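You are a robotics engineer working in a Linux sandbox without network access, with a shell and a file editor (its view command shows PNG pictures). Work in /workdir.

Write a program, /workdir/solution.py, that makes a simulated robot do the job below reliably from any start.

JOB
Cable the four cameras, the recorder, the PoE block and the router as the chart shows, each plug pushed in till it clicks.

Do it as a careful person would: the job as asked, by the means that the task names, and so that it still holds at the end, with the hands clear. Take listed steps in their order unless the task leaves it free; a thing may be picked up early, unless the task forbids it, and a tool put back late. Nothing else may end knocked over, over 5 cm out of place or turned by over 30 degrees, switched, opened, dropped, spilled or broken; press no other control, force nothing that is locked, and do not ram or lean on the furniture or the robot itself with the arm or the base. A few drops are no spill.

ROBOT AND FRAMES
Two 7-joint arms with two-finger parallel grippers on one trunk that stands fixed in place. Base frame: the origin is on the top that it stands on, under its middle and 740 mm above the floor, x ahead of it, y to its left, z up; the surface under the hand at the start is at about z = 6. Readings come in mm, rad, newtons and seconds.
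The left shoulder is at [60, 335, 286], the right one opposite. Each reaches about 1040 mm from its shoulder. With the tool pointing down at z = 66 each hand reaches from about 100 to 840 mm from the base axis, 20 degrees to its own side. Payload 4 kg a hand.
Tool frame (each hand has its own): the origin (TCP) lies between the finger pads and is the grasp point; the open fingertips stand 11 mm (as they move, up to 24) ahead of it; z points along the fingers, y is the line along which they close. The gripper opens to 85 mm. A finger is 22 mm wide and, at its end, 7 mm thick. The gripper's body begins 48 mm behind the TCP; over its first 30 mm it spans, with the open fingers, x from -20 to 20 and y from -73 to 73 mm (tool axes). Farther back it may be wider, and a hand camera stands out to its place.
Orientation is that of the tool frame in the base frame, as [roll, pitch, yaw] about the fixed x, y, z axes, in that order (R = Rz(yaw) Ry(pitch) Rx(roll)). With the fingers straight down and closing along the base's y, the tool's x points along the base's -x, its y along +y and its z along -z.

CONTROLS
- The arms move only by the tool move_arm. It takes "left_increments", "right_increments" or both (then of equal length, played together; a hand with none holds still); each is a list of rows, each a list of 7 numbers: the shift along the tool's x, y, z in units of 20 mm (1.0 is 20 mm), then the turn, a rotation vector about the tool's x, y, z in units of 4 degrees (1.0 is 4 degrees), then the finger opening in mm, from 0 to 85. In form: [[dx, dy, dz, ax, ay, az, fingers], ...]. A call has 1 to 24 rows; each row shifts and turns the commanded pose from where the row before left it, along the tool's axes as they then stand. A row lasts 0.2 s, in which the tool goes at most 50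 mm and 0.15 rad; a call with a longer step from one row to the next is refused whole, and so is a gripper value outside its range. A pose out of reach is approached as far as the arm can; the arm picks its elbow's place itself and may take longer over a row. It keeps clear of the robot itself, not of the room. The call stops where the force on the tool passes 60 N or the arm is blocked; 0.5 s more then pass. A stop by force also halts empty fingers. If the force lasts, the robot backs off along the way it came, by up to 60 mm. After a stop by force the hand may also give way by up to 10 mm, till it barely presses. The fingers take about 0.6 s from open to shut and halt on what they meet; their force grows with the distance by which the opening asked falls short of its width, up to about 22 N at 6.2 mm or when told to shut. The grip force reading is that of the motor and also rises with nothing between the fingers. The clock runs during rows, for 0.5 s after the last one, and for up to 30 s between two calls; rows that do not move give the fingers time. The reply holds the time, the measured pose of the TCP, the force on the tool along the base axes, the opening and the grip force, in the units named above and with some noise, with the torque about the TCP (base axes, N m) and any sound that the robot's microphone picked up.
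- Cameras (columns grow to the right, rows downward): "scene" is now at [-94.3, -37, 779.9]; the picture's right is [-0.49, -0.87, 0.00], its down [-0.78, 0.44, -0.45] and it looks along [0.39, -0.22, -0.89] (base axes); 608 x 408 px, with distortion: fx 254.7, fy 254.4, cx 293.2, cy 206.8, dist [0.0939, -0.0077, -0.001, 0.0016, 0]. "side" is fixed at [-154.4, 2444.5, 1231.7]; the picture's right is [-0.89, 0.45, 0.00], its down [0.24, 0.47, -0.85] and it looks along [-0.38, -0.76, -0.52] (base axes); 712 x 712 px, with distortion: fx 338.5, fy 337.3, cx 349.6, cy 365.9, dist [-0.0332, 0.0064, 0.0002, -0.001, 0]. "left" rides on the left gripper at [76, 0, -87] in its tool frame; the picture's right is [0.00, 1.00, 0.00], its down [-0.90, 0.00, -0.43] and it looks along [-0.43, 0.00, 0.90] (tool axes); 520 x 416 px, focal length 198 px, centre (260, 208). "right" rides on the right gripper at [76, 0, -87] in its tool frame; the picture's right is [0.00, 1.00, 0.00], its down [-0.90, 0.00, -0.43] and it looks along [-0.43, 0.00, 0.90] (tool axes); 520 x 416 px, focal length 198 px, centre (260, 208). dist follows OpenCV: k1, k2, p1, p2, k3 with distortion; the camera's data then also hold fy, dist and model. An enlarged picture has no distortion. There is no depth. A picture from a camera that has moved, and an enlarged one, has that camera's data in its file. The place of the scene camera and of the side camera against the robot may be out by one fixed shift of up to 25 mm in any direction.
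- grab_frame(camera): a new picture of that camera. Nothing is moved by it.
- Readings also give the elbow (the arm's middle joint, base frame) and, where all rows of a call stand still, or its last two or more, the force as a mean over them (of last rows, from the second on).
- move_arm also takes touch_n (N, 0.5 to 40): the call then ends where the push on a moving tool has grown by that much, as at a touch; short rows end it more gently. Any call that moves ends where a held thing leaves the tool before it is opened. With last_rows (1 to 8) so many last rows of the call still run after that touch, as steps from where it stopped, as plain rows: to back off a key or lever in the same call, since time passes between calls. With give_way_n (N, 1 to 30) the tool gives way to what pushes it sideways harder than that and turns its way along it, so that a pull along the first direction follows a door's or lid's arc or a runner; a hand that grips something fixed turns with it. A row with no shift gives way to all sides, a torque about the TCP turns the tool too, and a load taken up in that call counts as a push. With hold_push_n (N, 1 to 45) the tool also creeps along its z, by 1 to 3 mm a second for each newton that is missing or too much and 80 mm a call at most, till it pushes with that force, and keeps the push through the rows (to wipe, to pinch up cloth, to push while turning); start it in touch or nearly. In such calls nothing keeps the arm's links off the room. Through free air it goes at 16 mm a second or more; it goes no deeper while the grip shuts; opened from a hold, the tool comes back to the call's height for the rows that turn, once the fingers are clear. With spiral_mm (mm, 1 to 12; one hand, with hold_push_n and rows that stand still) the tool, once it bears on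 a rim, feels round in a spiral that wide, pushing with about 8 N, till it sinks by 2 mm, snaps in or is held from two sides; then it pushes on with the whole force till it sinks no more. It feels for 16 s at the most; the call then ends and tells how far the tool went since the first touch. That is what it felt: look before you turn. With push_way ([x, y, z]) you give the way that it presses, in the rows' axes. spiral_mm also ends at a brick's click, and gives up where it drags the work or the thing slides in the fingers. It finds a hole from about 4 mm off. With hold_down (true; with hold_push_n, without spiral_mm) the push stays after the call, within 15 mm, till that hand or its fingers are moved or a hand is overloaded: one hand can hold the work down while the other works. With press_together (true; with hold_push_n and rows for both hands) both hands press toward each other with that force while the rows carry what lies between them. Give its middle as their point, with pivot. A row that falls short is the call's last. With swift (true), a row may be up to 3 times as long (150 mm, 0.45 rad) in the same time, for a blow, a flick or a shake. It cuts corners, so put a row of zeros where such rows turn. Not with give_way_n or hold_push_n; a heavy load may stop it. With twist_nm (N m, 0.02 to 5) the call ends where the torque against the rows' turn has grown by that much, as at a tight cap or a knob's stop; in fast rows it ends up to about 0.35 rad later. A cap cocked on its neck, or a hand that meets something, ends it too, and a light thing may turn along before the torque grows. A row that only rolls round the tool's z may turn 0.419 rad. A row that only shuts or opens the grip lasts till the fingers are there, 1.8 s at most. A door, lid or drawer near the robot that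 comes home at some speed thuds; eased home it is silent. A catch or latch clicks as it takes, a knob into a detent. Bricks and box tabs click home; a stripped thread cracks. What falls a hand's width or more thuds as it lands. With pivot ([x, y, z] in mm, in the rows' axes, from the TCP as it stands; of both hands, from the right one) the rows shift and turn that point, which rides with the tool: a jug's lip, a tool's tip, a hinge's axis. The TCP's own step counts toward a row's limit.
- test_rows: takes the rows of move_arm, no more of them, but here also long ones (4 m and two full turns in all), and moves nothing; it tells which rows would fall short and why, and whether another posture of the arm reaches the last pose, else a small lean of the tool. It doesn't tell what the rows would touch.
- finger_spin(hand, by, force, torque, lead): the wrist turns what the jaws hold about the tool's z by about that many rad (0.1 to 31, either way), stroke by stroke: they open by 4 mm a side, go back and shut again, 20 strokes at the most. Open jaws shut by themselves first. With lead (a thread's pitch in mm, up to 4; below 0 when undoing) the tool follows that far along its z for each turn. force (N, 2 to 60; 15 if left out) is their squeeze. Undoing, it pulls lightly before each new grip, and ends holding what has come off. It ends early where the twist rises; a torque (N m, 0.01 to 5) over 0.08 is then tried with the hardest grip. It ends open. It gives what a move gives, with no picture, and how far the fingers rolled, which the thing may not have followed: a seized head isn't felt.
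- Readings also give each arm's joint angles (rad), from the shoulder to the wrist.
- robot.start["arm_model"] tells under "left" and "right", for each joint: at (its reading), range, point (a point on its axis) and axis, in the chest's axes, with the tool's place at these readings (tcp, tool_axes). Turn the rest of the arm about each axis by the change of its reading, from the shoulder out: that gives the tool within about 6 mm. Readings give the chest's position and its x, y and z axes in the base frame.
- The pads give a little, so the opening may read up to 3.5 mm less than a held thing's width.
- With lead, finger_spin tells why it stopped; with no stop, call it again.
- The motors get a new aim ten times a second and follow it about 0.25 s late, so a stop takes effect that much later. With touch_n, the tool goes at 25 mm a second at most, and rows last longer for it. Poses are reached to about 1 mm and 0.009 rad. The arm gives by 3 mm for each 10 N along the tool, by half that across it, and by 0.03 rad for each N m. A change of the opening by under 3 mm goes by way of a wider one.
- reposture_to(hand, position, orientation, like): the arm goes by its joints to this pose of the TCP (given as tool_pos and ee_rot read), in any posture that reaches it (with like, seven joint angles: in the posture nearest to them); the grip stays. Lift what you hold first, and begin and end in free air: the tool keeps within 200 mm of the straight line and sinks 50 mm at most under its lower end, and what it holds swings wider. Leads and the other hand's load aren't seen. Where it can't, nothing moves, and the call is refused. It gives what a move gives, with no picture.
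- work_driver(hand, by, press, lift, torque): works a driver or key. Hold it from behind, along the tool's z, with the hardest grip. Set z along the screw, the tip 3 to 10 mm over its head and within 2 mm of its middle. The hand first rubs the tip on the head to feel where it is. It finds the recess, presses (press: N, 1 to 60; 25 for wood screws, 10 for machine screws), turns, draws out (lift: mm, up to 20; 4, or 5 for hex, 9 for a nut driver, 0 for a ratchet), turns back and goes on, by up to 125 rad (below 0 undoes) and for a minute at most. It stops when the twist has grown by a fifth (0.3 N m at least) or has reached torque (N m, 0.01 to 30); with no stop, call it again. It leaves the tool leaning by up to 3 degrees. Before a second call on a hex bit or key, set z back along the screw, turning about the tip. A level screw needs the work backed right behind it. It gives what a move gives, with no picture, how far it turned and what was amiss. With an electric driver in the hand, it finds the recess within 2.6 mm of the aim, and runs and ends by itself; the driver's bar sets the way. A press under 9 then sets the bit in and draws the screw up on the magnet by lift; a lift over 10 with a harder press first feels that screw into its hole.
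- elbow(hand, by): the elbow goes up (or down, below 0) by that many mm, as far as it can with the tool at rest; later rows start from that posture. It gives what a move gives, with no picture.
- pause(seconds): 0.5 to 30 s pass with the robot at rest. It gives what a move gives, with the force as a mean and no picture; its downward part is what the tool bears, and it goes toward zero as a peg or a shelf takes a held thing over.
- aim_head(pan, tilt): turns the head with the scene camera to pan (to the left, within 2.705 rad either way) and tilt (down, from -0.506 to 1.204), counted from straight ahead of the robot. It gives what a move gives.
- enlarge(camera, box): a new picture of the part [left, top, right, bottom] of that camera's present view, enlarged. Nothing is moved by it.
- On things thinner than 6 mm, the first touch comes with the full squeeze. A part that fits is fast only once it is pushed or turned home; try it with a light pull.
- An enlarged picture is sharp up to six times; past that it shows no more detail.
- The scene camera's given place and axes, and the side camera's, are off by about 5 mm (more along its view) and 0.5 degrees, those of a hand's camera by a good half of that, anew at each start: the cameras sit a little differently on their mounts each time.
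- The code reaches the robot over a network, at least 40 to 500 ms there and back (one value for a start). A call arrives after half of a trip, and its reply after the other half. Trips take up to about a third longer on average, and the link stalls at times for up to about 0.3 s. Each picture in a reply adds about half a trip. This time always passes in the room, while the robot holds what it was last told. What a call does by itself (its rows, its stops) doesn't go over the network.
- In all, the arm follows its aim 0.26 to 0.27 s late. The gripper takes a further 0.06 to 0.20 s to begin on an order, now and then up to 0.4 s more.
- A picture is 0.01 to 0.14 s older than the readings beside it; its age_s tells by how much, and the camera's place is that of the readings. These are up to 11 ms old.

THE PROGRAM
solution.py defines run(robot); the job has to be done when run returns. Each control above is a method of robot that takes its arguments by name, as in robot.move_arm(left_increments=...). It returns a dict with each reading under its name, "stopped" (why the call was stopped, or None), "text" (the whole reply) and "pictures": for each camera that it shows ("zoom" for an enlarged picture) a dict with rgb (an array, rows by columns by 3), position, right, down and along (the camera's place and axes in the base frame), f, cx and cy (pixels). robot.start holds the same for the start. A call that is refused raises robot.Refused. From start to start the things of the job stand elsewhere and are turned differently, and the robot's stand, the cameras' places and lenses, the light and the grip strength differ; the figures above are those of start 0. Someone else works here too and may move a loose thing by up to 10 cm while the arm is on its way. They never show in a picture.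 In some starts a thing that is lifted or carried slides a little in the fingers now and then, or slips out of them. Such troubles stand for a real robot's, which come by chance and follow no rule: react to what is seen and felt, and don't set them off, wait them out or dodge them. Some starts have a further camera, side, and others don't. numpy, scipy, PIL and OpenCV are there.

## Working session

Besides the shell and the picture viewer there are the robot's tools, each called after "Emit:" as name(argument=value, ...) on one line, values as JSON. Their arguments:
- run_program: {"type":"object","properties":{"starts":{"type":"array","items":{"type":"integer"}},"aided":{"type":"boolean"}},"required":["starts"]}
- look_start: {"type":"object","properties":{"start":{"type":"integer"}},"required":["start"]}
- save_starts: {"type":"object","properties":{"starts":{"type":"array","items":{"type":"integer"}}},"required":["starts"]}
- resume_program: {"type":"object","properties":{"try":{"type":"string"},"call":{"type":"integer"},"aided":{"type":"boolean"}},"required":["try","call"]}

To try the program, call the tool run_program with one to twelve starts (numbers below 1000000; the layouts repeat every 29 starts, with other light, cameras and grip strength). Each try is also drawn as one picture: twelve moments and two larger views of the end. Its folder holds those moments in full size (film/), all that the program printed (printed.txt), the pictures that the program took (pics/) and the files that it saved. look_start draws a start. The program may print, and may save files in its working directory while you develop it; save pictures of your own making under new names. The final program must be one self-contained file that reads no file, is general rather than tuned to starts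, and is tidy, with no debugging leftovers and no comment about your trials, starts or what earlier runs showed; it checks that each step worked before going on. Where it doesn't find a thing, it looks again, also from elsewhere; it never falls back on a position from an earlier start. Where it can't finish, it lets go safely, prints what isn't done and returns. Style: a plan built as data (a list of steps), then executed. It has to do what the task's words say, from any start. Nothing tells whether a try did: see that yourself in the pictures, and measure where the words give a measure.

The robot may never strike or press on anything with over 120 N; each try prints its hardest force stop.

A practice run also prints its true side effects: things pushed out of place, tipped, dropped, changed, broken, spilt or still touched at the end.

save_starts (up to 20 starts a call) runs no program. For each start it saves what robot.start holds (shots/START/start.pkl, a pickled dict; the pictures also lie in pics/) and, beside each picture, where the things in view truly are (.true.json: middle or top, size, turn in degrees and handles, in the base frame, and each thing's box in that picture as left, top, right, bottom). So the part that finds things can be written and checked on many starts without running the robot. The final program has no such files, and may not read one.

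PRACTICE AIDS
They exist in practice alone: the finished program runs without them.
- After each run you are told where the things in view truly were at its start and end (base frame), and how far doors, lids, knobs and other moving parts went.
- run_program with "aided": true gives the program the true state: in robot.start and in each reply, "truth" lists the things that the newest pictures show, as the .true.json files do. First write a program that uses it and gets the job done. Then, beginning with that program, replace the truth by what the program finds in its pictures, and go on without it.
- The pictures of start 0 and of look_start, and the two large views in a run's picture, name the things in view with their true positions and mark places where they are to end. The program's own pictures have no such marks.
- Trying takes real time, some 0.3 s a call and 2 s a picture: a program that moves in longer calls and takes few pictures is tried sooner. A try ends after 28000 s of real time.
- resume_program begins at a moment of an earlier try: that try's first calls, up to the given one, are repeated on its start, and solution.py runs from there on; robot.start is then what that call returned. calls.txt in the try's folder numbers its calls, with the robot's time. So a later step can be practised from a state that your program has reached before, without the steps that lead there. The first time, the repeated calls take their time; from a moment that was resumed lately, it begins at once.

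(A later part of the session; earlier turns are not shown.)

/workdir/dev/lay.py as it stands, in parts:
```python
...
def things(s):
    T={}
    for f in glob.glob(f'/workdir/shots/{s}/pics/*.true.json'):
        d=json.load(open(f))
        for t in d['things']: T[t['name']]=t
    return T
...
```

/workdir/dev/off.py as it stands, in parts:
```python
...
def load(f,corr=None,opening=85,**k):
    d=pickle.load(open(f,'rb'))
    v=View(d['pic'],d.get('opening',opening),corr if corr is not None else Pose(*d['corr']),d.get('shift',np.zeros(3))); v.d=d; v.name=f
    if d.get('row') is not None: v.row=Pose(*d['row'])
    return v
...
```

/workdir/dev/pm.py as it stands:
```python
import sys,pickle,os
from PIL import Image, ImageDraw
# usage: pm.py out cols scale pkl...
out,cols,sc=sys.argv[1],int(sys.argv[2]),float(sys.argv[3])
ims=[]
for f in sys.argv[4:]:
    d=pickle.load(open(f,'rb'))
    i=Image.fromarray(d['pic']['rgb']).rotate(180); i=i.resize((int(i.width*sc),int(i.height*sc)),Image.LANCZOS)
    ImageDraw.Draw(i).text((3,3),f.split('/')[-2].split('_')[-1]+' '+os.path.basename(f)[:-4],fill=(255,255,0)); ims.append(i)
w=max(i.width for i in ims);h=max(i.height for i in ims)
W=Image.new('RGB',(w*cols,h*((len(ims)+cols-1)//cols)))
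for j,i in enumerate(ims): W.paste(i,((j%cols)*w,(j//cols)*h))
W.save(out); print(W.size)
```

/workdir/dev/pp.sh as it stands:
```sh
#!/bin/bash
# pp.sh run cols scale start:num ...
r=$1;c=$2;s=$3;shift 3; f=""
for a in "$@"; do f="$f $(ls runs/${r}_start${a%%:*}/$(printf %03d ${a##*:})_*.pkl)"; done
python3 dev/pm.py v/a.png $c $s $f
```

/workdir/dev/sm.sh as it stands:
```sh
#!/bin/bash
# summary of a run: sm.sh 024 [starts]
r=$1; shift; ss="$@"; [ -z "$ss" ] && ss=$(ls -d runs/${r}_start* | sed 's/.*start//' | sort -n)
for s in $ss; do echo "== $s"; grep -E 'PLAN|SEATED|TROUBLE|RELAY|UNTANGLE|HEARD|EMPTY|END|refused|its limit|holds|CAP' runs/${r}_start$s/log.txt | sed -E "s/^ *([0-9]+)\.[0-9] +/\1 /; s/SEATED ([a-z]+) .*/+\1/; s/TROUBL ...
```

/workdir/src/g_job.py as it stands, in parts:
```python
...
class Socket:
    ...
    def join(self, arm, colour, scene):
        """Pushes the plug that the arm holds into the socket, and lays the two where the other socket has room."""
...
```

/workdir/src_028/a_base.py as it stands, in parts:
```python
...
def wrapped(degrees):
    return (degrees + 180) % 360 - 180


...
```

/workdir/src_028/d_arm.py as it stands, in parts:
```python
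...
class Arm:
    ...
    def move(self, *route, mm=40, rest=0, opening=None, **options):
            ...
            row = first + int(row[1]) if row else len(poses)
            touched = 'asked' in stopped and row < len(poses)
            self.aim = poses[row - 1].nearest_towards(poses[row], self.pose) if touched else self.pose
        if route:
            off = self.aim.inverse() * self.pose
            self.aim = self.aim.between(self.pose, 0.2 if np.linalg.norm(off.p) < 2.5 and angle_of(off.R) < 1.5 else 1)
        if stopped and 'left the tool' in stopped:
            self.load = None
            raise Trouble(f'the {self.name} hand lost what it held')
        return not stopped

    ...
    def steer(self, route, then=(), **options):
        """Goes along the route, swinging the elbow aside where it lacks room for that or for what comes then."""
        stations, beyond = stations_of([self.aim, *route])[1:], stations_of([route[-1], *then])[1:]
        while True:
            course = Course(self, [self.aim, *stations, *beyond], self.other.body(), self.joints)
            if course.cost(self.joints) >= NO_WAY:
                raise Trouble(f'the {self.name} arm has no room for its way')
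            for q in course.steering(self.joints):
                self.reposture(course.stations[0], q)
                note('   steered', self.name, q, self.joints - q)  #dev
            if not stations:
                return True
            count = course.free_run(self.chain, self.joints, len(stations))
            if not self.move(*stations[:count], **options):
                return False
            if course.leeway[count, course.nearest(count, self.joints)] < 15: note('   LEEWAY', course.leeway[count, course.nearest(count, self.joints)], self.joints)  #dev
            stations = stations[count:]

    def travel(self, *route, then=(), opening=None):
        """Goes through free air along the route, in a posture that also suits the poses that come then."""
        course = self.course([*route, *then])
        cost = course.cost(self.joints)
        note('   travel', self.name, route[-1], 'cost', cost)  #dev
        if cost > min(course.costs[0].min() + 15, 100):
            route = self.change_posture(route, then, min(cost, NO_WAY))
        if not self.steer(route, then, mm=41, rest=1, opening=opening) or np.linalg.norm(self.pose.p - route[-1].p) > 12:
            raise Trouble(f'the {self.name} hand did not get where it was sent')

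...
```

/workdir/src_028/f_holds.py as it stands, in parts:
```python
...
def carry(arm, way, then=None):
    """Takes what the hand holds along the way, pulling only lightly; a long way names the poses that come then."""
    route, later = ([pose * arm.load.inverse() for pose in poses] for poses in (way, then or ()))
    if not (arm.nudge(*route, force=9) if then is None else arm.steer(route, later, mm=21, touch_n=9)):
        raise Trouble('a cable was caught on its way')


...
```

View /workdir/v/a.png

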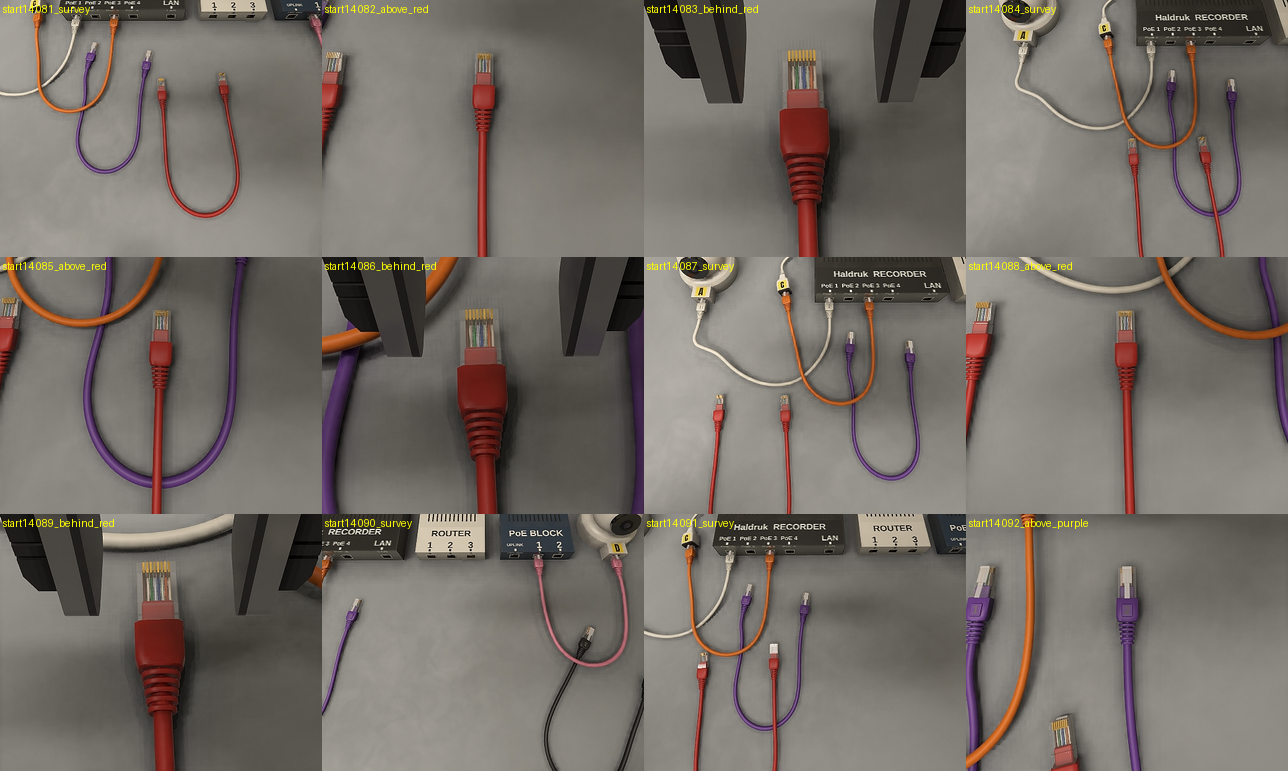

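```bash
cd /workdir; python3 dev/t_lay.py; python3 - <<'E'
exec(open('/workdir/dev/off.py').read())
sys.path.insert(0,'/workdir/dev'); from lay import things,COL
rows=pickle.load(open('/workdir/dev/rows.pkl','rb'))
for c in COL:
    A=[]
    for s in range(29):
        T=things(s); pl=[T.get(f'{w} {c} patch plug') for w in('first','second')]
        if None in pl: continue
        a,b=[np.array(p['centre'])-rows[s] for p in pl]
        A.append([*(a+b)[:2]/2, wrapped(pl[0]['yaw']+90), np.linalg.norm(a-b)])
    A=np.array(A); print(c,len(A),A.mean(0).round(),A.min(0).round(),A.max(0).round())
print(np.round(rows)[:,:2].astype(int).tolist())
E
```

```text
(1216, 1504, 3)
white 28 [-105.  -20.   -4.   94.] [-274.  -90.  -61.   73.] [-35.  53.  29. 143.]
red 28 [ -93. -219.   -3.   91.] [-200. -310.  -23.   43.] [ -41. -132.   29.  106.]
orange 29 [-98. 163.  -3.  92.] [-188.   69.  -37.   91.] [  1. 245.  33.  94.]
black 27 [-100. -501.  -10.   92.] [-173. -541.  -37.   91.] [ -22. -413.   19.  101.]
purple 29 [-83. -92.  -6.  93.] [-118. -195.  -35.   88.] [-43.  14.  24. 114.]
pink 2 [ -98. -292.   -6.   92.] [-124. -327.  -24.   92.] [ -71. -257.   11.   92.]
[[414, 53], [416, 1], [414, 53], [413, 60], [414, 2], [414, 5], [363, -49], [414, 51], [414, 47], [414, 153], [359, 51], [415, 103], [364, 52], [365, 98], [412, 53], [412, 98], [414, -53], [361, 3], [416, 50], [413, 153], [415, 8], [365, 102], [413, 49], [414, 151], [417, 101], [418, 50], [414, 48], [411, 53], [410, 52]]
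```

View /workdir/v/a.png

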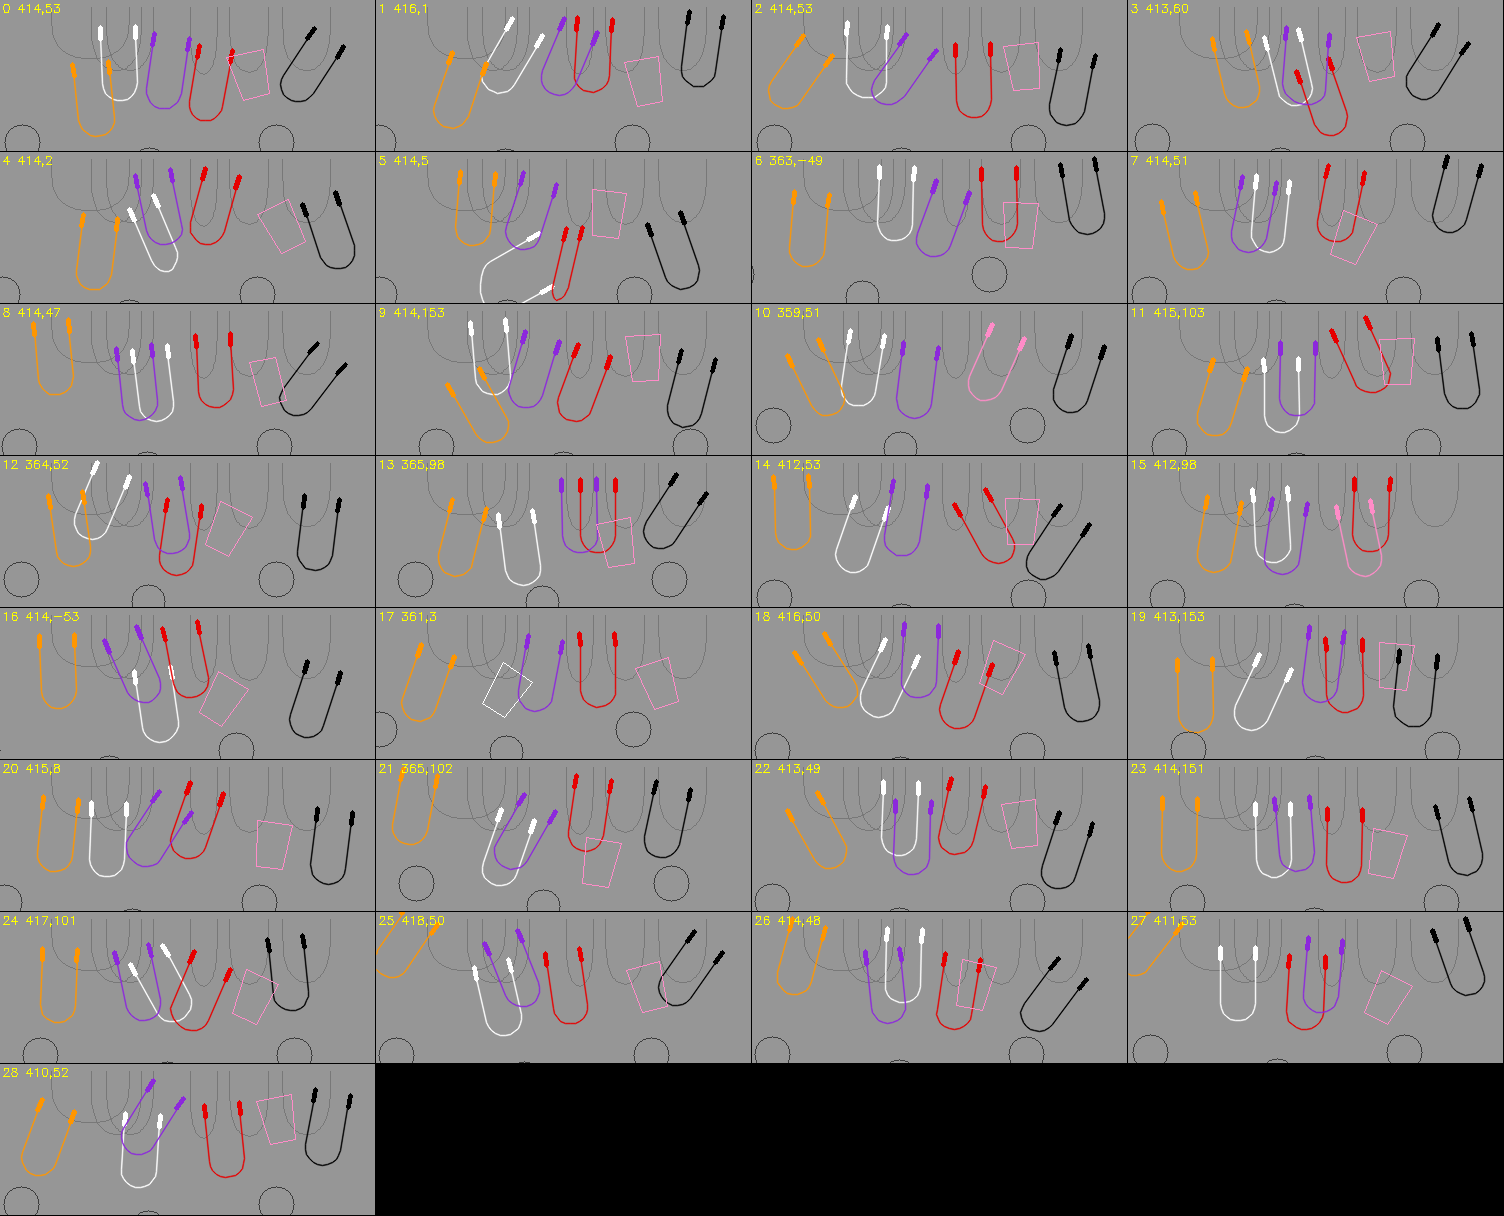

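```bash
cd /workdir; dev/sm.sh 028 | sed 's/RELAY \(.\)[a-z]* \([0-9]*\) [^;]*/R\1\2/g; s/PLAN \[\([^;]*\)\]/P \1/; s/ arm has no room for its way/-noroom/g; s/a cable was caught on its way/CAUGHT/g; s/ hand lost what it held/-lost/g; s/something lay in fingers way/inway/g; s/fingers did not shut on thing as they should/badshut/g; s/ hand did not get where it was sent/-notthere/g'
```

```text
== 2
106 P white 3.6 orange 2.3 red 5.4 pink 0.0 purple 0.0 black 0.0;176 +white;231 +white;325 +orange;372 ! badshut;410 ! badshut;529 +red;553 ! badshut;937 ! plug did not click;1057 +pink;1103 +pink;1227 +purple;1268 +purple;1369 +black;1412 Rr5;1422 ! badshut;1473 Rr5;1483 ! badshut;1527 ! CAUGHT;1564 ! badshut;1694 +red;1740 Rr5;1814 Rr5;1886 +black;1902 CAP;
== 4
95 P white 0.0 orange 0.0 red 5.4 pink 0.0 purple 0.0 black 0.0;232 +white;280 +white;357 +orange;390 ! badshut;425 HEARD thud;425 ! CAUGHT;524 +red;634 +red;718 +pink;792 +pink;804 ! right-noroom;900 +purple;943 +purple;1058 +black;1110 +black;1166 ! socket of camera C was not found;1174 ! socket of camera C was not found;1181 ! socket of camera C was not found;1189 ! socket of camera C was not found;1189 ! socket of camera C was not found;1213 Rr13;1249 Rr5;1260 ! inway;1283 ! badshut;1297 Rr5;1307 ! inway;1348 Rr5;1359 ! inway;1376 Rr5;1387 ! inway;1402 Rr5;1414 ! inway;1437 Rr5;1449 ! inway;1482 ! orange plug cannot be laid elsewhere;1507 Rr5;1521 ! CAUGHT;1538 END [orange to camera C];
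== 5
90 P purple 0.0 orange 1.5 white 0.0 black 0.0 pink 0.0 red 5.4;219 +purple;271 +purple;334 +orange;460 stopped left force on tool passed its limit at 60 N readings <464.0 86.8 75.4 | -179.3 -29.6 -179.8> [2.5 ;474 +orange;582 +white;623 +white;720 +black;767 +black;849 +pink;900 +pink;980 +red;1150 +red;1178 END [];
== 7
103 P purple 0.0 orange 1.5 white 0.4 red 9.4 pink 0.0 black 0.0;197 +purple;238 +purple;329 +orange;449 +orange;532 +white;571 +white;591 Rr13;706 +red;730 ! right-noroom;886 +red;890 ! right-noroom;981 +pink;1041 +pink;1148 +black;1166 ! black plug is no longer where it was seen;1201 ! CAUGHT;1262 ! black plug is no longer where it was seen;1281 ! black plug cannot be laid elsewhere;1310 ! CAUGHT;1355 ! CAUGHT;1438 ! black plug is no longer where it was seen;1454 Rr5;1465 ! CAUGHT;1511 ! black plug cannot be laid elsewhere;1545 ! CAUGHT;1606 Rr5;1688 Rl5;1730 ! left-noroom;1734 ! left-noroom;1738 END [black to router 1];
== 9
105 P white 3.5 orange 0.0 red 5.4 pink 0.0 purple 0.0 black 0.0;152 ! left-lost;233 +white;309 +white;404 +orange;436 ! badshut;488 ! CAUGHT;606 +red;663 ! inway;722 ! inway;819 +pink;881 +pink;979 +purple;1016 +purple;1113 +black;1155 +black;1209 ! badshut;1218 ! right-noroom;1220 ! right-noroom;1222 ! right-noroom;1223 ! right-noroom;1225 ! right-noroom;1227 ! right-noroom;1229 ! right-noroom;1230 ! right-noroom;1239 ! right-noroom;1241 ! right-noroom;1242 ! right-noroom;1244 ! right-noroom;1245 ! right-noroom;1247 ! right-noroom;1249 ! right-noroom;1250 ! right-noroom;1252 ! right-noroom;1253 ! right-noroom;1255 ! right-noroom;1256 ! right-noroom;1258 ! right-noroom;1260 END [orange to camera C red to camera B];
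== 10
107 P white 0.0 orange 1.9 red 5.9 pink 0.0 purple 0.0 black 0.0;190 +white;246 +white;288 ! inway;334 Rl13;481 ! orange plug does not sit well in fingers;569 +red;589 ! right-noroom;629 ! CAUGHT;648 ! right-notthere;756 +pink;796 +pink;880 +purple;916 +purple;972 ! CAUGHT;1016 ! no hand reaches black plug;1104 +orange;1141 ! right-lost;1296 +orange;1324 ! CAUGHT;1489 +red;1512 ! no hand reaches black plug;1574 ! CAUGHT;1630 ! no hand reaches black plug;1664 ! no hand reaches black plug;1726 ! no hand reaches black plug;1760 ! no hand reaches black plug;1796 ! no hand reaches black plug;1828 ! no hand reaches black plug;1860 ! no hand reaches black plug;1900 CAP;
== 13
105 P orange 1.5 white 0.0 red 5.4 purple 1.0 black 0.0 pink 0.2;139 HEARD thud;225 +orange;260 ! right-noroom;293 ! right-noroom;344 ! badshut;415 +white;459 +white;551 +red;634 ! socket of camera B does not sit well in fingers;665 ! badshut;689 ! badshut;712 ! badshut;712 ! badshut;807 ! badshut;835 ! badshut;863 ! badshut;890 ! badshut;890 ! badshut;985 +purple;1031 +purple;1134 +black;1220 +black;1259 ! CAUGHT;1310 ! CAUGHT;1426 ! badshut;1781 ! plug did not click;1843 Rr5;1862 ! inway;1902 CAP;
== 14
123 P white 0.0 orange 4.0 pink 3.8 red 5.4 purple 0.0 black 0.0;157 HEARD thud;241 +white;284 +white;340 ! inway;368 Rl13;513 +orange;586 ! cable of camera C is caught;723 +orange;733 ! right-notthere;840 +pink;913 +pink;950 Rl5;956 ! left-noroom;1000 Rl5;1111 Rr5;1188 Rr5;1263 Rr5;1421 +purple;1465 +purple;1487 ! no hand reaches black plug;1560 ! CAUGHT;1595 Rr5;1662 Rr5;1723 Rr5;1800 Rr5;1863 Rr5;1905 CAP;
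== 17
105 P orange 1.5 white 0.0 red 5.4 purple 0.0 black 0.0 pink 0.0;283 +orange;314 ! right-noroom;346 ! right-noroom;398 HEARD thud;433 +white;470 +white;556 +red;588 HEARD thud;588 stopped right force on tool passed its limit at 198 N reading <272.0 106.7 168.6 | -155.6 51.8 168.5> [0.3;588 ! CAUGHT;652 ! socket of camera B was not found;660 ! socket of camera B was not found;668 ! socket of camera B was not found;676 ! socket of camera B was not found;676 ! socket of camera B was not found;774 +purple;812 +purple;860 ! CAUGHT;915 ! CAUGHT;1011 +pink;1058 +pink;1181 +orange;1194 Rr5;1228 HEARD thud;1236 ! red plug is no longer where it was seen;1249 ! red plug is no longer where it was seen;1284 Rr13;1409 +black;1430 ! black plug is no longer where it was seen;1454 ! black plug is no longer where it was seen;1464 ! red plug is no longer where it was seen;1479 Rr5;1510 stopped right force on tool passed its limit at 65 N readings <273.5 76.0 144.6 | 164.8 3.3 177.3> [-0.5 ;1510 ! right-notthere;1521 ! right-noroom;1547 ! black plug cannot be laid elsewhere;1581 ! badshut;1607 ! right-lost;1640 ! black plug is no longer where it was seen;1661 ! black plug cannot be laid elsewhere;1680 ! right-lost;1694 Rr5;1730 Rr5;1768 Rr5;1804 Rr5;1841 ! right-noroom;1849 ! right-noroom;1855 Rr5;1892 Rr5;1902 CAP;
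== 19
113 P orange 1.5 white 0.0 red 5.9 purple 0.0 black 0.8 pink 0.0;230 ! orange plug does not sit well in fingers;311 +orange;440 +orange;531 +white;575 +white;688 +red;734 ! badshut;781 ! right-lost;854 +purple;890 +purple;977 +black;1019 +black;1111 +pink;1156 +pink;1168 Rr5;1793 holds [32.17 -34.87 16.18] [-0.6 0.2 3.4] 0;1807 +red;1846 END [];
== 21
114 P white 0.0 orange 1.0 pink 0.1 red 5.4 purple 0.0 black 0.0;210 +white;253 +white;303 ! inway;335 Rl13;490 +orange;525 ! badshut;647 +pink;720 +pink;811 +red;829 ! badshut;866 ! right-lost;957 +purple;1010 +purple;1148 +black;1191 +black;1200 refused it found no way there; nothing moved;1203 refused it found no way there; nothing moved;1203 ! robot refused reposture_to;1245 HEARD thud;1245 ! right-lost;1289 ! badshut;1365 ! hand could not lean over socket of camera B;1426 ! right-lost;1475 ! orange plug is no longer where it was seen;1485 ! orange plug is no longer where it was seen;1582 ! CAUGHT;1679 ! left-lost;1734 ! CAUGHT;1887 ! CAUGHT;1900 CAP;
== 27
111 P orange 1.5 white 0.0 red 5.8 black 0.0 purple 0.0 pink 0.0;223 +orange;260 ! right-noroom;293 ! right-noroom;386 +white;434 +white;555 +red;563 ! red plug is no longer where it was seen;574 ! red plug is no longer where it was seen;680 +black;710 ! CAUGHT;755 ! black plug does not sit well in fingers;869 +purple;936 +purple;1024 ! pink plug does not sit well in fingers;1081 ! inway;1094 ! right-noroom;1105 ! right-noroom;1120 ! right-noroom;1134 ! right-noroom;1150 ! right-noroom;1242 +black;1345 +pink;1392 +pink;1461 Rr5;1775 holds [10.03 -0.63 -0.3] [-0.4 0.0 3.3] 0;1796 +orange;1901 CAP;
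```

```bash
cd /workdir; cat > dev/s2.sh <<'E'
#!/bin/bash
dev/sm.sh "$@" | sed 's/RELAY \(.\)[a-z]* \([0-9]*\) [^;]*/R\1\2/g; s/PLAN \[\([^;]*\)\]/P \1/; s/ arm has no room for its way/-noroom/g; s/a cable was caught on its way/CAUGHT/g; s/ hand lost what it held/-lost/g; s/something lay in fingers way/inway/g; s/fingers did not shut on thing as they should/badshut/g; s/ hand did not get where it was sent/-notthere/g; s/ plug is no longer where it was seen/-gone/g; s/ plug does not sit well in fingers/-sitsbad/g; s/socket of camera //g; s/ plug cannot be laid elsewhere/-nolay/g; s/no hand reaches /noreach-/g' | python3 -c "
import sys,re
for l in sys.stdin:
    out=[];prev=None;n=0
    for e in l.rstrip().split(';'):
        k=re.sub(r'^\d+ ','',e)
        if k==prev and k[:1]!='+': n+=1; continue
        if n: out[-1]+=' x%d'%(n+1)
        n=0; prev=k; out.append(e)
    print(';'.join(out))"
E
chmod +x dev/s2.sh; dev/s2.sh 026
```

```text
== 0
81 P white 2.4 orange 0.0 pink 0.0 red 0.0 purple 0.0 black 0.0;152 +white;205 +white;216 Rl16;337 +orange;516 +orange;606 +pink;614 Rr16;682 +pink;714 Rr28;839 +red;945 +red;1024 +purple;1060 +purple;1181 +black;1222 +black;1242 END [];
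== 1
100 P white 0.0 orange 0.0 pink 0.0 purple 0.1 red 1.4 black 0.0;212 +white;269 +white;336 +orange;363 ! right-lost;479 +orange;511 refused it found no way there; nothing moved;590 +pink;638 +pink;731 +purple;749 ! inway x2;789 Rr16;858 +purple;882 ! inway;905 Rr28;1030 +red;1120 ! B does not sit well in fingers x5;1317 Rr19;1327 ! inway;1360 ! CAUGHT;1496 +black;1538 +black;1582 ! CAUGHT x2;1772 +red;1825 END [];
== 3
93 P orange 1.5 white 0.0 red 1.0 pink 0.0 purple 0.0 black 0.0;166 +orange;268 +orange;268 ! right-noroom x6;359 +red;418 ! left-lost;496 +red;594 +pink;652 +pink;745 +purple;788 +purple;920 +black;963 +black;1039 +white;1114 +white;1138 END [];
== 4
82 P white 0.0 orange 0.0 red 0.0 black 0.0 pink 0.0 purple 0.0;113 ! left-lost;211 +white;251 +white;323 +orange;429 ! C found no flat place;465 ! inway x9;843 Rr16;950 ! inway x10;1525 +red;1534 Rr19;1544 ! inway;1557 Rr16;1566 ! inway;1584 Rr19;1592 ! inway;1606 Rr16;1620 ! badshut;1638 Rr19;1788 +black;1803 ! inway x2;1838 Rr16;1882 ! inway;1896 ! black-gone;1902 CAP;
== 5
67 P white 0.0 orange 0.0 black 0.0 pink 0.0 red 0.0 purple 0.0;207 +white;235 Rr19;242 ! inway;276 Rr16;349 ! inway;434 +white;452 ! inway;468 Rr28;475 ! inway;489 Rr16;497 ! inway;512 Rr16;642 +orange;652 Rr19;713 Rr16 x2;872 ! left-noroom x2;942 ! black-nolay x2;1072 ! right-noroom;1134 ! CAUGHT;1226 +pink;1268 +pink;1285 ! left-noroom x2;1311 Rl16;1315 ! left-noroom;1342 Rl16;1475 +red;1544 ! CAUGHT;1636 ! purple-sitsbad;1720 +purple;1752 +purple;1760 Rr16;1768 ! inway;1784 Rr19;1793 ! inway;1807 Rr16;1815 ! inway;1831 Rr19;1840 ! inway;1856 Rr19;1864 ! inway;1880 Rr19;1888 ! inway;1903 CAP;
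== 6
83 P orange 1.5 white 0.0 pink 0.0 red 0.0 purple 0.0 black 0.0;182 +orange;288 +orange;310 ! white-sitsbad;333 ! inway;403 +white;470 +white;559 +pink;595 +pink;696 +red;706 Rr19;829 +red;910 +purple;928 ! inway x2;962 Rr16;1000 ! inway;1013 Rr16;1102 ! badshut x4;1231 Rr16;1345 +black;1359 ! inway;1372 Rr16;1408 ! inway x2;1440 Rr16 x2;1535 +black;1565 Rr16;1575 ! badshut;1596 ! inway;1610 Rr16;1649 ! inway x2;1684 Rr16;1722 ! inway;1735 Rr16;1772 ! inway;1812 +purple;1819 END [];
== 9
76 P white 3.2 orange 0.0 red 0.0 black 0.0 pink 0.0 purple 0.0;139 +white;175 +white;238 +orange;253 Rl19;267 ! inway;282 Rl16;358 ! left-lost;418 ! CAUGHT;430 HEARD thud;460 ! orange-nolay;506 Rl16;514 ! inway;584 ! red-sitsbad;617 ! inway;633 Rl28 x2;758 ! left-lost;775 Rr28;848 Rr16;975 +black;991 ! inway x3;1053 Rr16;1061 ! inway;1145 +pink;1156 ! right-noroom x2;1167 ! right-notthere;1181 Rr16;1256 ! pink-sitsbad;1354 +purple;1368 ! inway x2;1401 Rr16;1438 ! inway;1452 Rr16;1498 ! orange-nolay;1548 Rl16;1557 ! inway;1579 ! orange-nolay;1633 Rr16;1645 ! inway;1664 Rl16;1673 ! inway;1687 Rl16;1696 ! inway;1779 +red;1793 ! red-nolay;1839 Rr16;1907 CAP;
== 10
93 P white 0.0 orange 1.1 red 0.0 pink 0.0 purple 0.0 black 0.0;162 +white;199 +white;218 Rl28;352 +orange;487 +orange;561 +red;745 holds [4.07 1.31 8.63] [1.3 0.1 1.0] 0;823 ! red-sitsbad;874 Rl16;883 ! badshut;922 Rl16;931 ! badshut;969 Rl16;978 ! badshut;1017 Rl16;1026 ! badshut;1064 Rr28;1193 +pink;1259 +pink;1342 ! purple-sitsbad x2;1471 +purple;1491 ! inway x2;1547 Rr16;1587 ! right-noroom;1608 ! noreach-black plug;1629 ! right-noroom;1652 ! noreach-black plug;1685 Rr16;1685 ! right-noroom;1706 ! noreach-black plug;1745 Rl16;1759 ! CAUGHT;1806 Rl16;1816 ! badshut;1856 Rl16;1869 ! CAUGHT;1900 CAP;
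== 11
73 P white 0.0 orange 0.0 pink 5.0 red 0.0 purple 0.0 black 0.0;166 +white;210 +white;303 +orange;405 +orange;486 +pink;519 +pink;550 Rr16;671 +red;771 +red;848 +purple;881 +purple;976 +black;1029 +black;1061 END [];
== 14
84 P white 0.0 orange 2.5 black 0.0 pink 3.5 red 0.0 purple 0.0;120 HEARD thud;195 +white;236 +white;257 ! inway;284 Rl28;420 +orange;546 +orange;568 ! right-noroom;632 Rr28;754 Rr16;844 ! black-nolay;914 Rr16;926 ! badshut;970 Rr16;991 ! badshut;1086 +pink;1110 ! badshut;1135 ! inway;1150 Rr16;1160 ! inway x3;1235 ! right-noroom x2;1269 Rr16;1335 HEARD thud;1378 Rl16;1530 +red;1582 ! left-noroom x5;1700 +purple;1765 +purple;1778 ! black-nolay x2;1873 Rl16;1908 CAP;
== 17
98 P orange 1.5 white 0.0 red 0.0 purple 0.0 black 0.0 pink 0.0;225 +orange;326 +orange;326 ! right-noroom;411 +white;468 +white;548 +red;596 ! left-noroom x10;700 Rr16;762 ! left-noroom x10;967 +purple;1002 +purple;1031 Rr28;1106 ! inway;1171 +black;1220 +black;1309 ! pink-sitsbad;1384 +pink;1392 Rr16;1429 ! inway;1472 +pink;1485 Rr16 x2;1566 Rr19;1642 ! left-noroom x10;1743 Rr16 x3;1898 ! left-noroom;1901 CAP;
== 23
75 P orange 1.5 red 1.5 pink 0.0 purple 0.0 white 0.0 black 0.0;197 +orange;221 ! orange plug has turned in fingers;311 ! C found no flat place x2;449 +orange;539 +red;646 +red;723 +pink;786 +pink;885 +purple;920 +purple;996 +white;1033 +white;1127 +black;1178 +black;1203 END [];
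```

```bash
cd /workdir; for s in 4 13 14 17; do grep -E '#[0-9]+ (socket|raised|parted|holder)' runs/028_start$s/log.txt | awk '{printf "%s%s ",$2,$3}' | cut -c1-330; echo; done; dev/pp.sh 028 5 0.56 4:14 4:15 4:16 4:17 4:18 13:14 13:15 13:16 13:17 13:22 14:14 14:15 14:16 14:17 14:18 17:14 17:15 17:16 17:17 17:18
```

```text
#14sockets #15socket #16raised #17parted #52sockets #53socket #54holder #56holder #95sockets #96sockets #97sockets #98sockets #99sockets #100sockets #101sockets #102sockets #103sockets #104sockets #105sockets #106sockets 

#14sockets #15socket #16raised #17parted #56sockets #57socket #59holder #60sockets #61socket #62sockets #63socket #64sockets #65socket #70sockets #71socket #72sockets #73socket #75sockets #76socket #78sockets #79socket #117sockets #118socket #121sockets #122socket #124holder #126holder #128holder #130holder #132holder 

#14sockets #15socket #16raised #17parted #47sockets #48socket #50sockets #51socket #52raised #53parted #54sockets #55socket #56holder #58holder 

#14sockets #15socket #16raised #17parted #56sockets #57sockets #58sockets #59sockets #60sockets #61sockets #62sockets #63sockets #64sockets #65sockets #66sockets #67sockets #101sockets #102socket #103holder #105holder 

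(1455, 928)
```

View /workdir/v/a.png

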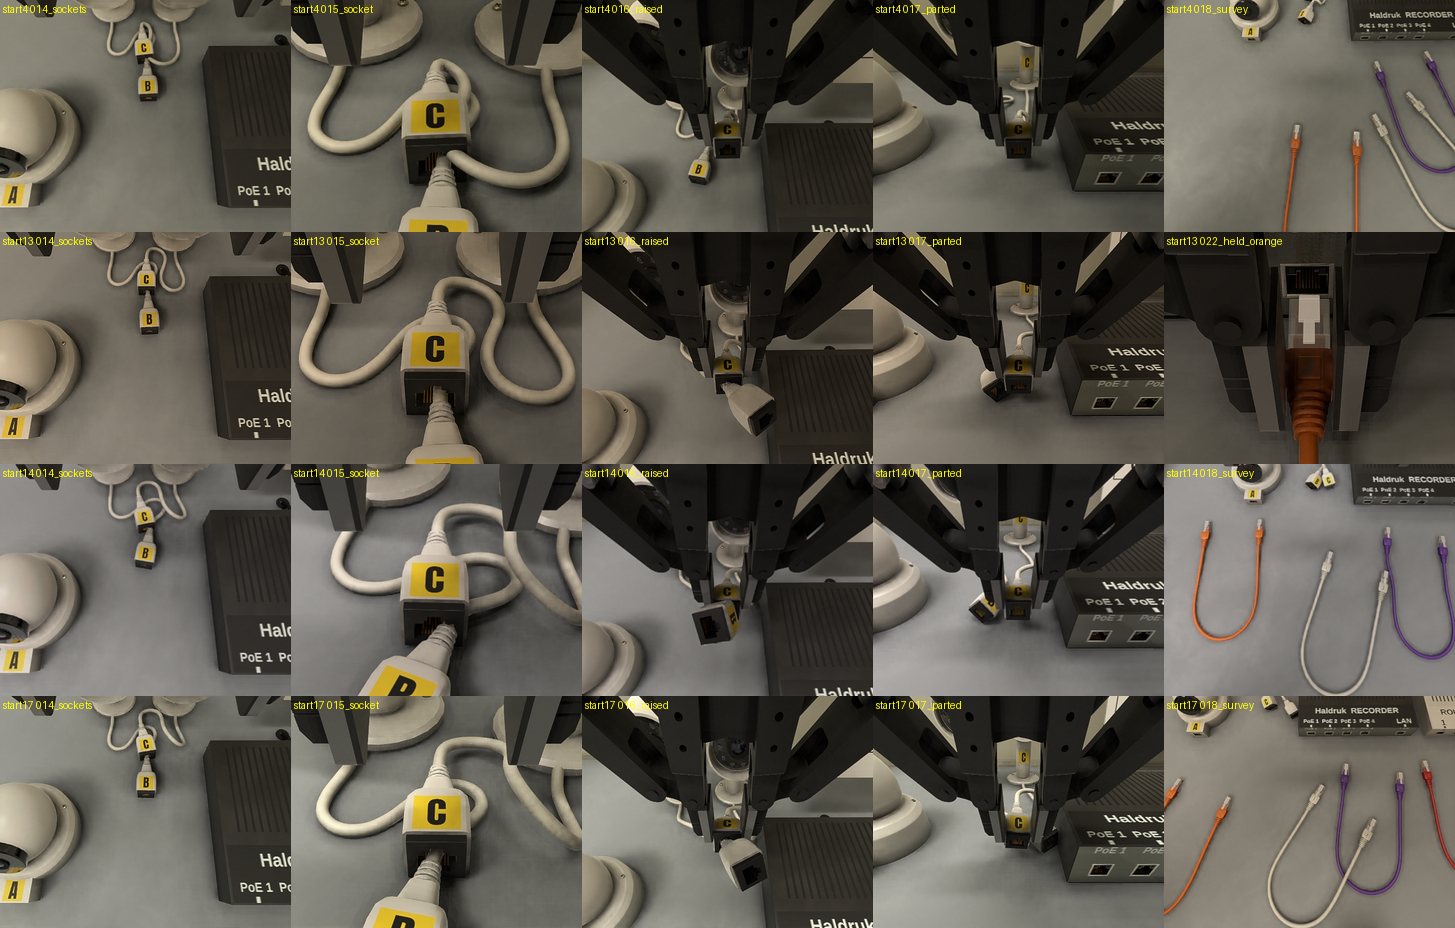

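```bash
cd /workdir; f(){ awk -v a=$2 -v b=$3 '$1>=a && $1<=b' runs/028_start$1/log.txt | grep -v '#\|entry\|plugs\|held' | cut -c1-150; echo; }; f 13 225 262; f 7 706 731; f 9 1192 1221; f 10 1000 1017; cat dev/t_kin.py; cat dev/fake.py
```

```text
 225.6 SEATED orange recorder PoE 3
 225.6 ADVANCE orange ['camera C'] call 91
 225.6    travel left <279.5 105.8 290.3 | 180.0 -0.0 180.0> cost 0.14
 228.1 pick 0.0 camera C <-56.9 62.9 4.7 | 20.7 -0.0 0.0> boot ('right', 27)
 228.1    travel left <350.0 480.0 380.0 | -90.0 -0.0 180.0> cost 1.57
 233.8    steered left [0.79, 0.04, 0.0, 1.87, -0.0, 1.22, 2.35] [-0.22, 0.01, -0.23, -0.01, 0.01, 0.0, -0.01]
 238.0    steered left [-0.03, -0.11, 0.0, 1.84, -0.0, 1.41, 2.2] [0.02, -0.0, 0.02, 0.0, 0.0, -0.0, -0.0]
 240.0    travel right <359.0 185.7 128.0 | -159.3 -0.0 180.0> cost 3.38
 242.8    steered right [-0.0, -0.01, 0.0, 1.64, 0.0, 1.52, 2.36] [0.3, -0.01, 0.29, 0.01, 0.01, -0.01, -0.01]
 250.3 inspect orange <-58.0 63.3 4.1 | 20.6 4.2 -0.9> 0.7 0.57 0.58
 257.7 take right 13.0 [-1.02, -0.13, 0.26] [-0.2, 0.2, 0.2]
 260.6 TROUBLE the right arm has no room for its way

 706.8 SEATED red recorder PoE 2
 706.8 ADVANCE red ['camera B'] call 286
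 706.8    travel right <329.9 91.4 290.3 | 180.0 -0.0 180.0> cost 0.02
 709.1 pick 2.66 camera B <-137.9 38.0 4.7 | 34.4 -0.0 0.0> boot ('right', 27)
 709.1    travel right <322.4 121.8 128.0 | -145.6 -0.0 180.0> cost 1.93
 716.2 inspect red <-137.7 38.5 4.0 | 34.2 1.4 0.3> 0.71 0.69 0.63
 725.5 slid in [0.55, -0.66, 0.96] [-0.5, 0.0, 0.2]
 727.4 take right 14.3 [0.45, -0.66, 0.96] [-1.3, -0.4, 0.2]
 730.1 TROUBLE the right arm has no room for its way

1193.6    steered right [-2.3, -1.18, 2.32, 0.53, -2.4, -1.58, -0.66] [-0.02, -0.02, -0.11, 0.01, 0.1, -0.02, -0.03]
1198.2 inspect orange <-55.5 83.6 4.1 | 30.2 0.3 -1.7> 0.61 0.5 0.59
1209.7 take right 18.0 [0.05, 0.24, 0.86] [-0.2, -0.4, 2.4]
1209.7 TROUBLE the fingers did not shut on the thing as they should
1217.2 ADVANCE orange ['camera C'] call 479
1217.2    travel right <370.0 -330.0 380.0 | 90.0 -0.0 180.0> cost 10005.8
1218.5 TROUBLE the right arm has no room for its way
1218.5 ADVANCE red ['camera B'] call 480
1218.5    travel right <370.0 -330.0 380.0 | 90.0 -0.0 180.0> cost 10005.81
1220.4 TROUBLE the right arm has no room for its way
1220.4 ADVANCE red ['camera B'] call 481
1220.4    travel right <370.0 -330.0 380.0 | 90.0 -0.0 180.0> cost 10005.81

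1000.2    steered right [-1.37, -0.39, -1.91, 1.68, 2.76, -1.34, -0.48] [0.04, -0.04, 0.09, 0.0, -0.05, -0.02, 0.06]
1001.9    steered right [-1.58, -0.28, -2.27, 1.68, 2.92, -1.29, -0.64] [0.09, -0.03, 0.13, -0.0, -0.05, -0.02, 0.05]
1003.3    travel right <256.2 -426.8 290.0 | 180.0 -0.0 180.0> cost 6.37
1008.4    steered right [-1.29, -0.43, -1.79, 1.7, 2.72, -1.36, -0.42] [0.02, -0.04, 0.06, 0.0, -0.04, -0.02, 0.04]
1009.7    steered right [-1.24, -0.56, -1.59, 1.7, 2.58, -1.45, -0.27] [0.01, -0.02, 0.03, 0.0, -0.02, -0.02, 0.02]
1013.6    steered right [-1.26, -0.45, -0.84, 2.09, 2.81, -1.37, 0.54] [0.05, 0.02, 0.02, 0.0, 0.02, 0.01, -0.04]
1015.2    steered right [-1.51, -0.6, -0.86, 2.09, 2.7, -1.48, 0.8] [0.05, 0.04, 0.0, 0.0, 0.02, 0.03, -0.05]
1016.7 pick 6.0 router 1 <-132.6 -575.5 5.0 | -17.6 -0.0 0.0> boot None
1016.7 TROUBLE no hand reaches the black plug
1016.7 ADVANCE orange ['camera C', 'recorder PoE 3'] call 439
1016.7    travel right <279.9 55.7 290.0 | 180.0 -0.0 180.0> cost 6.73

exec(open('/workdir/dev/t_reach.py').read().split("if __name__")[0])
import collections
from multiprocessing import Pool
def one(k):
    j=mk(k); c=j.cell; R=c.robot; out=[]; t=time.time(); cnt=collections.Counter(); wall=[999]
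    def nt(*a):
        w=a[0].strip(); cnt[w]+=1
        if w=='reposture' and a[3]: cnt['aloft']+=1
        if len(sys.argv)==2: print(*[np.round(x,2) if isinstance(x,(np.ndarray,float)) else x for x in a])
    globals()['note']=nt
    put=R.put
    def put2(h,q):
        put(h,q)
        if h=='right': b=c.right.body(q)[:18]; wall[0]=min(wall[0],(c.row.inverse()(b[:,:3])[:,1]+640-46).min())
    R.put=put2
    def survey(spot):
        middle = c.row([*np.clip(spot, (-220, -480), (SURVEY_X, 200)), 0]); arm = c.arms_for(middle[1])[0]
        arm.other.park(); arm.travel(arm.pose.at_height(max(arm.pose.p[2], 150)), hand_at(middle + (45, 0, 290)), opening=85)
    def tr(tag,f,*a):
        try: f(*a); return True
        except Trouble as e: out.append(f'[{tag}: {e}]'); return False
    for s in TILES+[(-220,-430),(-220,-160),(-220,110)]: tr(f'survey{s}',survey,s)
    def do(lead,plug,port):
        survey(lead.home)
        trip=lead.trip_to(plug,port)
        if not trip:
            trip=lead.trip(plug,[],c.arms_for(plug.p[1]),RELAY_LEANS); out.append(f'{lead.colour[:3]}{"2" if lead.anchor else "1"}:'+(f'({trip.arm.name[0]}{trip.lean})' if trip else 'XX')); return
        arm=trip.arm
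        if trip.lean not in(0,27) or trip.lookout.p[0]!=lookouts(plug,trip.lean)[0].p[0]: out.append(f'{lead.colour[:3]}:{arm.name[0]}{trip.lean}')
        arm.other.park()
        arm.travel(arm.pose.at_height(max(arm.pose.p[2], 150)), trip.lookout.at_height(150), trip.lookout, opening=28, then=[poised(plug, trip.lean), *(pose * plug_hold(trip.lean) for pose in (lying(plug), *trip.way))])
        arm.move(poised(plug,trip.lean),plug*plug_hold(trip.lean)); arm.load=arm.pose.inverse()*plug
        carry(arm,[plug.moved(z=25)]); carry(arm,trip.way[:-1],then=trip.way[-1:])
        if port in SOCKETS:
            so=c.sockets[port]; s=c.row*Pose((100,87,8.6)); lean=so.lean_for(s); h=c.left
            h.travel(h.pose.at_height(max(h.pose.p[2], 190)), hand_at(c.row([95,90,190])))
            route=so.route(s,lean); h.travel(route[0],then=route[1:]); h.move(*route[1:-1],so.place(87)*socket_hold(HOLDER_LEAN))
            carry(arm,[so.place(87).ahead(-TIP-45,0,30),so.place(87).ahead(SEATED-TIP)]); h.move(h.aim.moved(z=145)); h.park()
        else: carry(arm,trip.way[-1:])
        arm.load=None; arm.move(arm.aim.moved(z=45))
    for col,lead in j.leads.items():
        ps=plugs_of(k,col)
        if not ps: continue
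        for plug,port in zip(ps,lead.ports):
            if not lead.is_due(port): continue
            tr(col+'1',do,lead,plug,port)
            c.seated.add(port); tr(col+'2',do,lead,c.row*rest_of(col,port),lead.other_port(port)); c.seated.clear()
    return k,ROWS[k],' '.join(out),'| steer',cnt['steered'],'flip',cnt['reposture'],'aloft',cnt['aloft'],'wall',round(wall[0]),'robot s',round(R.r['time']),'cpu',round(time.time()-t)
if __name__=='__main__':
    for r in Pool(2).imap(one,list(map(int,sys.argv[1:]))): print(*r,flush=True)
exec(open('/workdir/dev/off.py').read())
ROWS={k:(364 if k in(6,10,12,13,17,21) else 414, -48 if k in(6,16) else 3 if k in(1,4,5,17,20) else 103 if k in(11,13,15,21,24) else 154 if k in (9,19,23) else 53) for k in range(29)}
def follow_lim(c,q,goal):
    points,axes,tool=c.forward(q)
    for step in (*tool.towards(goal,10,2),goal,goal):
        J=np.vstack([np.cross(axes,points[7]-points[:7]).T/1000,axes.T])
        miss=np.append((step.p-tool.p)/1000,Rotation.from_matrix(step.R@tool.R.T).as_rotvec())
        free=np.ones(7)
        for _ in range(3):
            Jf=J*free; dq=Jf.T@np.linalg.solve(Jf@Jf.T+1e-4*np.eye(6),miss)
            bad=((q+dq>c.high)|(q+dq<c.low))&(free>0)
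            if not bad.any(): break
            free[bad]=0
        q=np.clip(q+dq,c.low,c.high); points,axes,tool=c.forward(q)
    return q
class Fake:
    class Refused(Exception): pass
    def __init__(s,k):
        s.start=dict(pickle.load(open(f'/workdir/shots/{k}/start.pkl','rb'))); s.r=dict(s.start); s.r['stopped']=None
        s.ch={h:Chain(s.start['arm_model'][h],np.array(s.start['chest position'])) for h in('left','right')}
        for h in s.ch: s.put(h,np.array(s.r[h+'_joint angles']))
        s.rep=0; s.calls=0
    def put(s,h,q):
        t=s.ch[h].forward(q)[2]; s.r[h+'_joint angles']=q; s.r[h+'_tool_pos']=t.p; s.r[h+'_ee_rot']=Rotation.from_matrix(t.R).as_euler('xyz')
    def move_arm(s,**a):
        for h in s.ch:
            if h+'_increments' in a:
                q=s.r[h+'_joint angles']; t=s.ch[h].forward(q)[2]; route=[]
                for r in a[h+'_increments']:
                    t=t*Pose(np.array(r[:3])*20,Rotation.from_rotvec(np.radians(np.array(r[3:6])*4)).as_matrix()); route.append(t); s.r['time']+=.2
                for g in route: q=follow_lim(s.ch[h],q,g)
                s.r['time']+=.8; s.calls+=1
                s.put(h,q)
        return dict(s.r)
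    def reposture_to(s,hand,position,orientation,like):
        s.r['time']+=3+3*np.abs(np.array(like)-s.r[hand+'_joint angles']).max(); s.rep+=1
        s.put(hand,s.ch[hand].follow(np.array(like),Pose(position,Rotation.from_euler('xyz',orientation).as_matrix()))); return dict(s.r)
class FCell:
    def __init__(s,k):
        s.robot=Fake(k); s.reply=dict(s.robot.r); s.row=Pose.at((*ROWS[k],0))
        s.left,s.right=Arm(s,'left'),Arm(s,'right'); s.left.other,s.right.other=s.right,s.left
    def call(s,c,**a):
        s.reply=getattr(s.robot,c)(**a); return s.reply
```

```bash
cd /workdir; g(){ awk -v a=$2 -v b=$3 '$1>=a && $1<=b' runs/028_start$1/log.txt | grep -E 'pick|stopped|#.*survey|take' | sed -E 's/stopped (right|left) [^<]*</stop \1 </; s/ -0.0 0.0>/>/' | cut -c1-120; echo; }; g 10 920 985; g 14 1490 1575; g 13 1225 1320; g 17 820 925
```

```text
 920.4 #74 survey
 930.2 #75 survey
 943.5 #76 survey
 943.5 pick 4.63 recorder LAN <-89.5 -497.1 5.0 | -17.7> boot ('right', -10)
 965.1 take right 13.5 [2.05, -1.23, 0.57] [-0.3, -0.8, -0.8]
 972.7    stop right <255.9 -437.3 133.3 | 162.1 -9.5 179.8> [4.7, -1.1, -5.6]
 979.4    stop right <254.4 -437.4 27.6 | 162.1 -10.0 179.8> [1.3, -0.4, 1.2]

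1502.2 #103 survey
1522.0 #104 survey
1522.0 pick 8.01 recorder LAN <-130.8 -461.3 5.1 | -34.4> boot ('right', -10)
1558.1 take right 13.7 [0.41, -0.19, 0.57] [-0.6, -0.7, 0.8]
1560.6    stop right <266.8 -390.2 33.5 | 145.5 -8.8 179.4> [3.5, -0.3, 0.0]
1563.6    stop right <267.4 -390.4 27.2 | 145.5 -8.7 179.3> [2.7, -0.7, 0.4]
1568.9    stop right <272.8 -391.3 74.5 | 145.2 -7.9 179.3> [5.1, 0.0, -2.5]

1228.2 #104 survey
1235.6 #105 survey
1235.6 pick 2.12 camera D <-122.2 -330.5 4.7 | 8.6> boot ('right', -10)
1250.8 take right 13.6 [-0.33, 0.25, -0.13] [-0.4, 0.9, -0.1]
1259.6    stop right <228.1 -229.5 92.0 | -171.2 -8.8 179.9> [5.2, -0.8, -3.9]
1270.0    stop right <231.4 -229.1 88.7 | -170.9 -8.0 179.7> [4.5, 0.5, -3.3]
1287.2 #109 survey
1294.2 #110 survey
1294.2 pick 7.99 camera D <-128.5 -333.1 4.7 | 7.6> boot ('right', -10)
1309.0 take right 13.7 [0.2, -0.16, -0.43] [0.2, 0.9, -0.5]
1310.3    stop right <220.9 -237.2 26.3 | -173.0 -11.9 -179.1> [1.6, -0.2, -0.1]
1317.8    stop right <226.5 -236.6 85.1 | -172.9 -10.8 -179.3> [5.1, 1.1, -2.9]

 824.6 #80 survey
 824.6 pick 0.5 router 1 <-162.0 -494.2 5.0 | 3.6> boot ('right', -10)
 857.8 take right 13.3 [0.07, 0.53, -0.13] [0.3, 0.3, -0.5]
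 860.2    stop right <196.3 -493.4 27.3 | -176.8 -9.9 -179.9> [-0.7, 0.4, 0.3]
 862.3    stop right <196.2 -493.3 26.5 | -176.8 -9.9 -179.9> [-0.9, -0.8, 0.4]
 879.7 #83 survey
 893.5 #84 survey
 893.5 pick 4.5 router 1 <-162.2 -495.2 5.0 | 3.3> boot ('right', -10)
 913.8 take right 13.7 [-0.12, -0.45, -0.03] [0.1, -0.1, 1.2]
 915.8    stop right <196.3 -494.1 27.6 | -176.4 -10.2 -179.7> [0.4, 0.5, 0.0]
```

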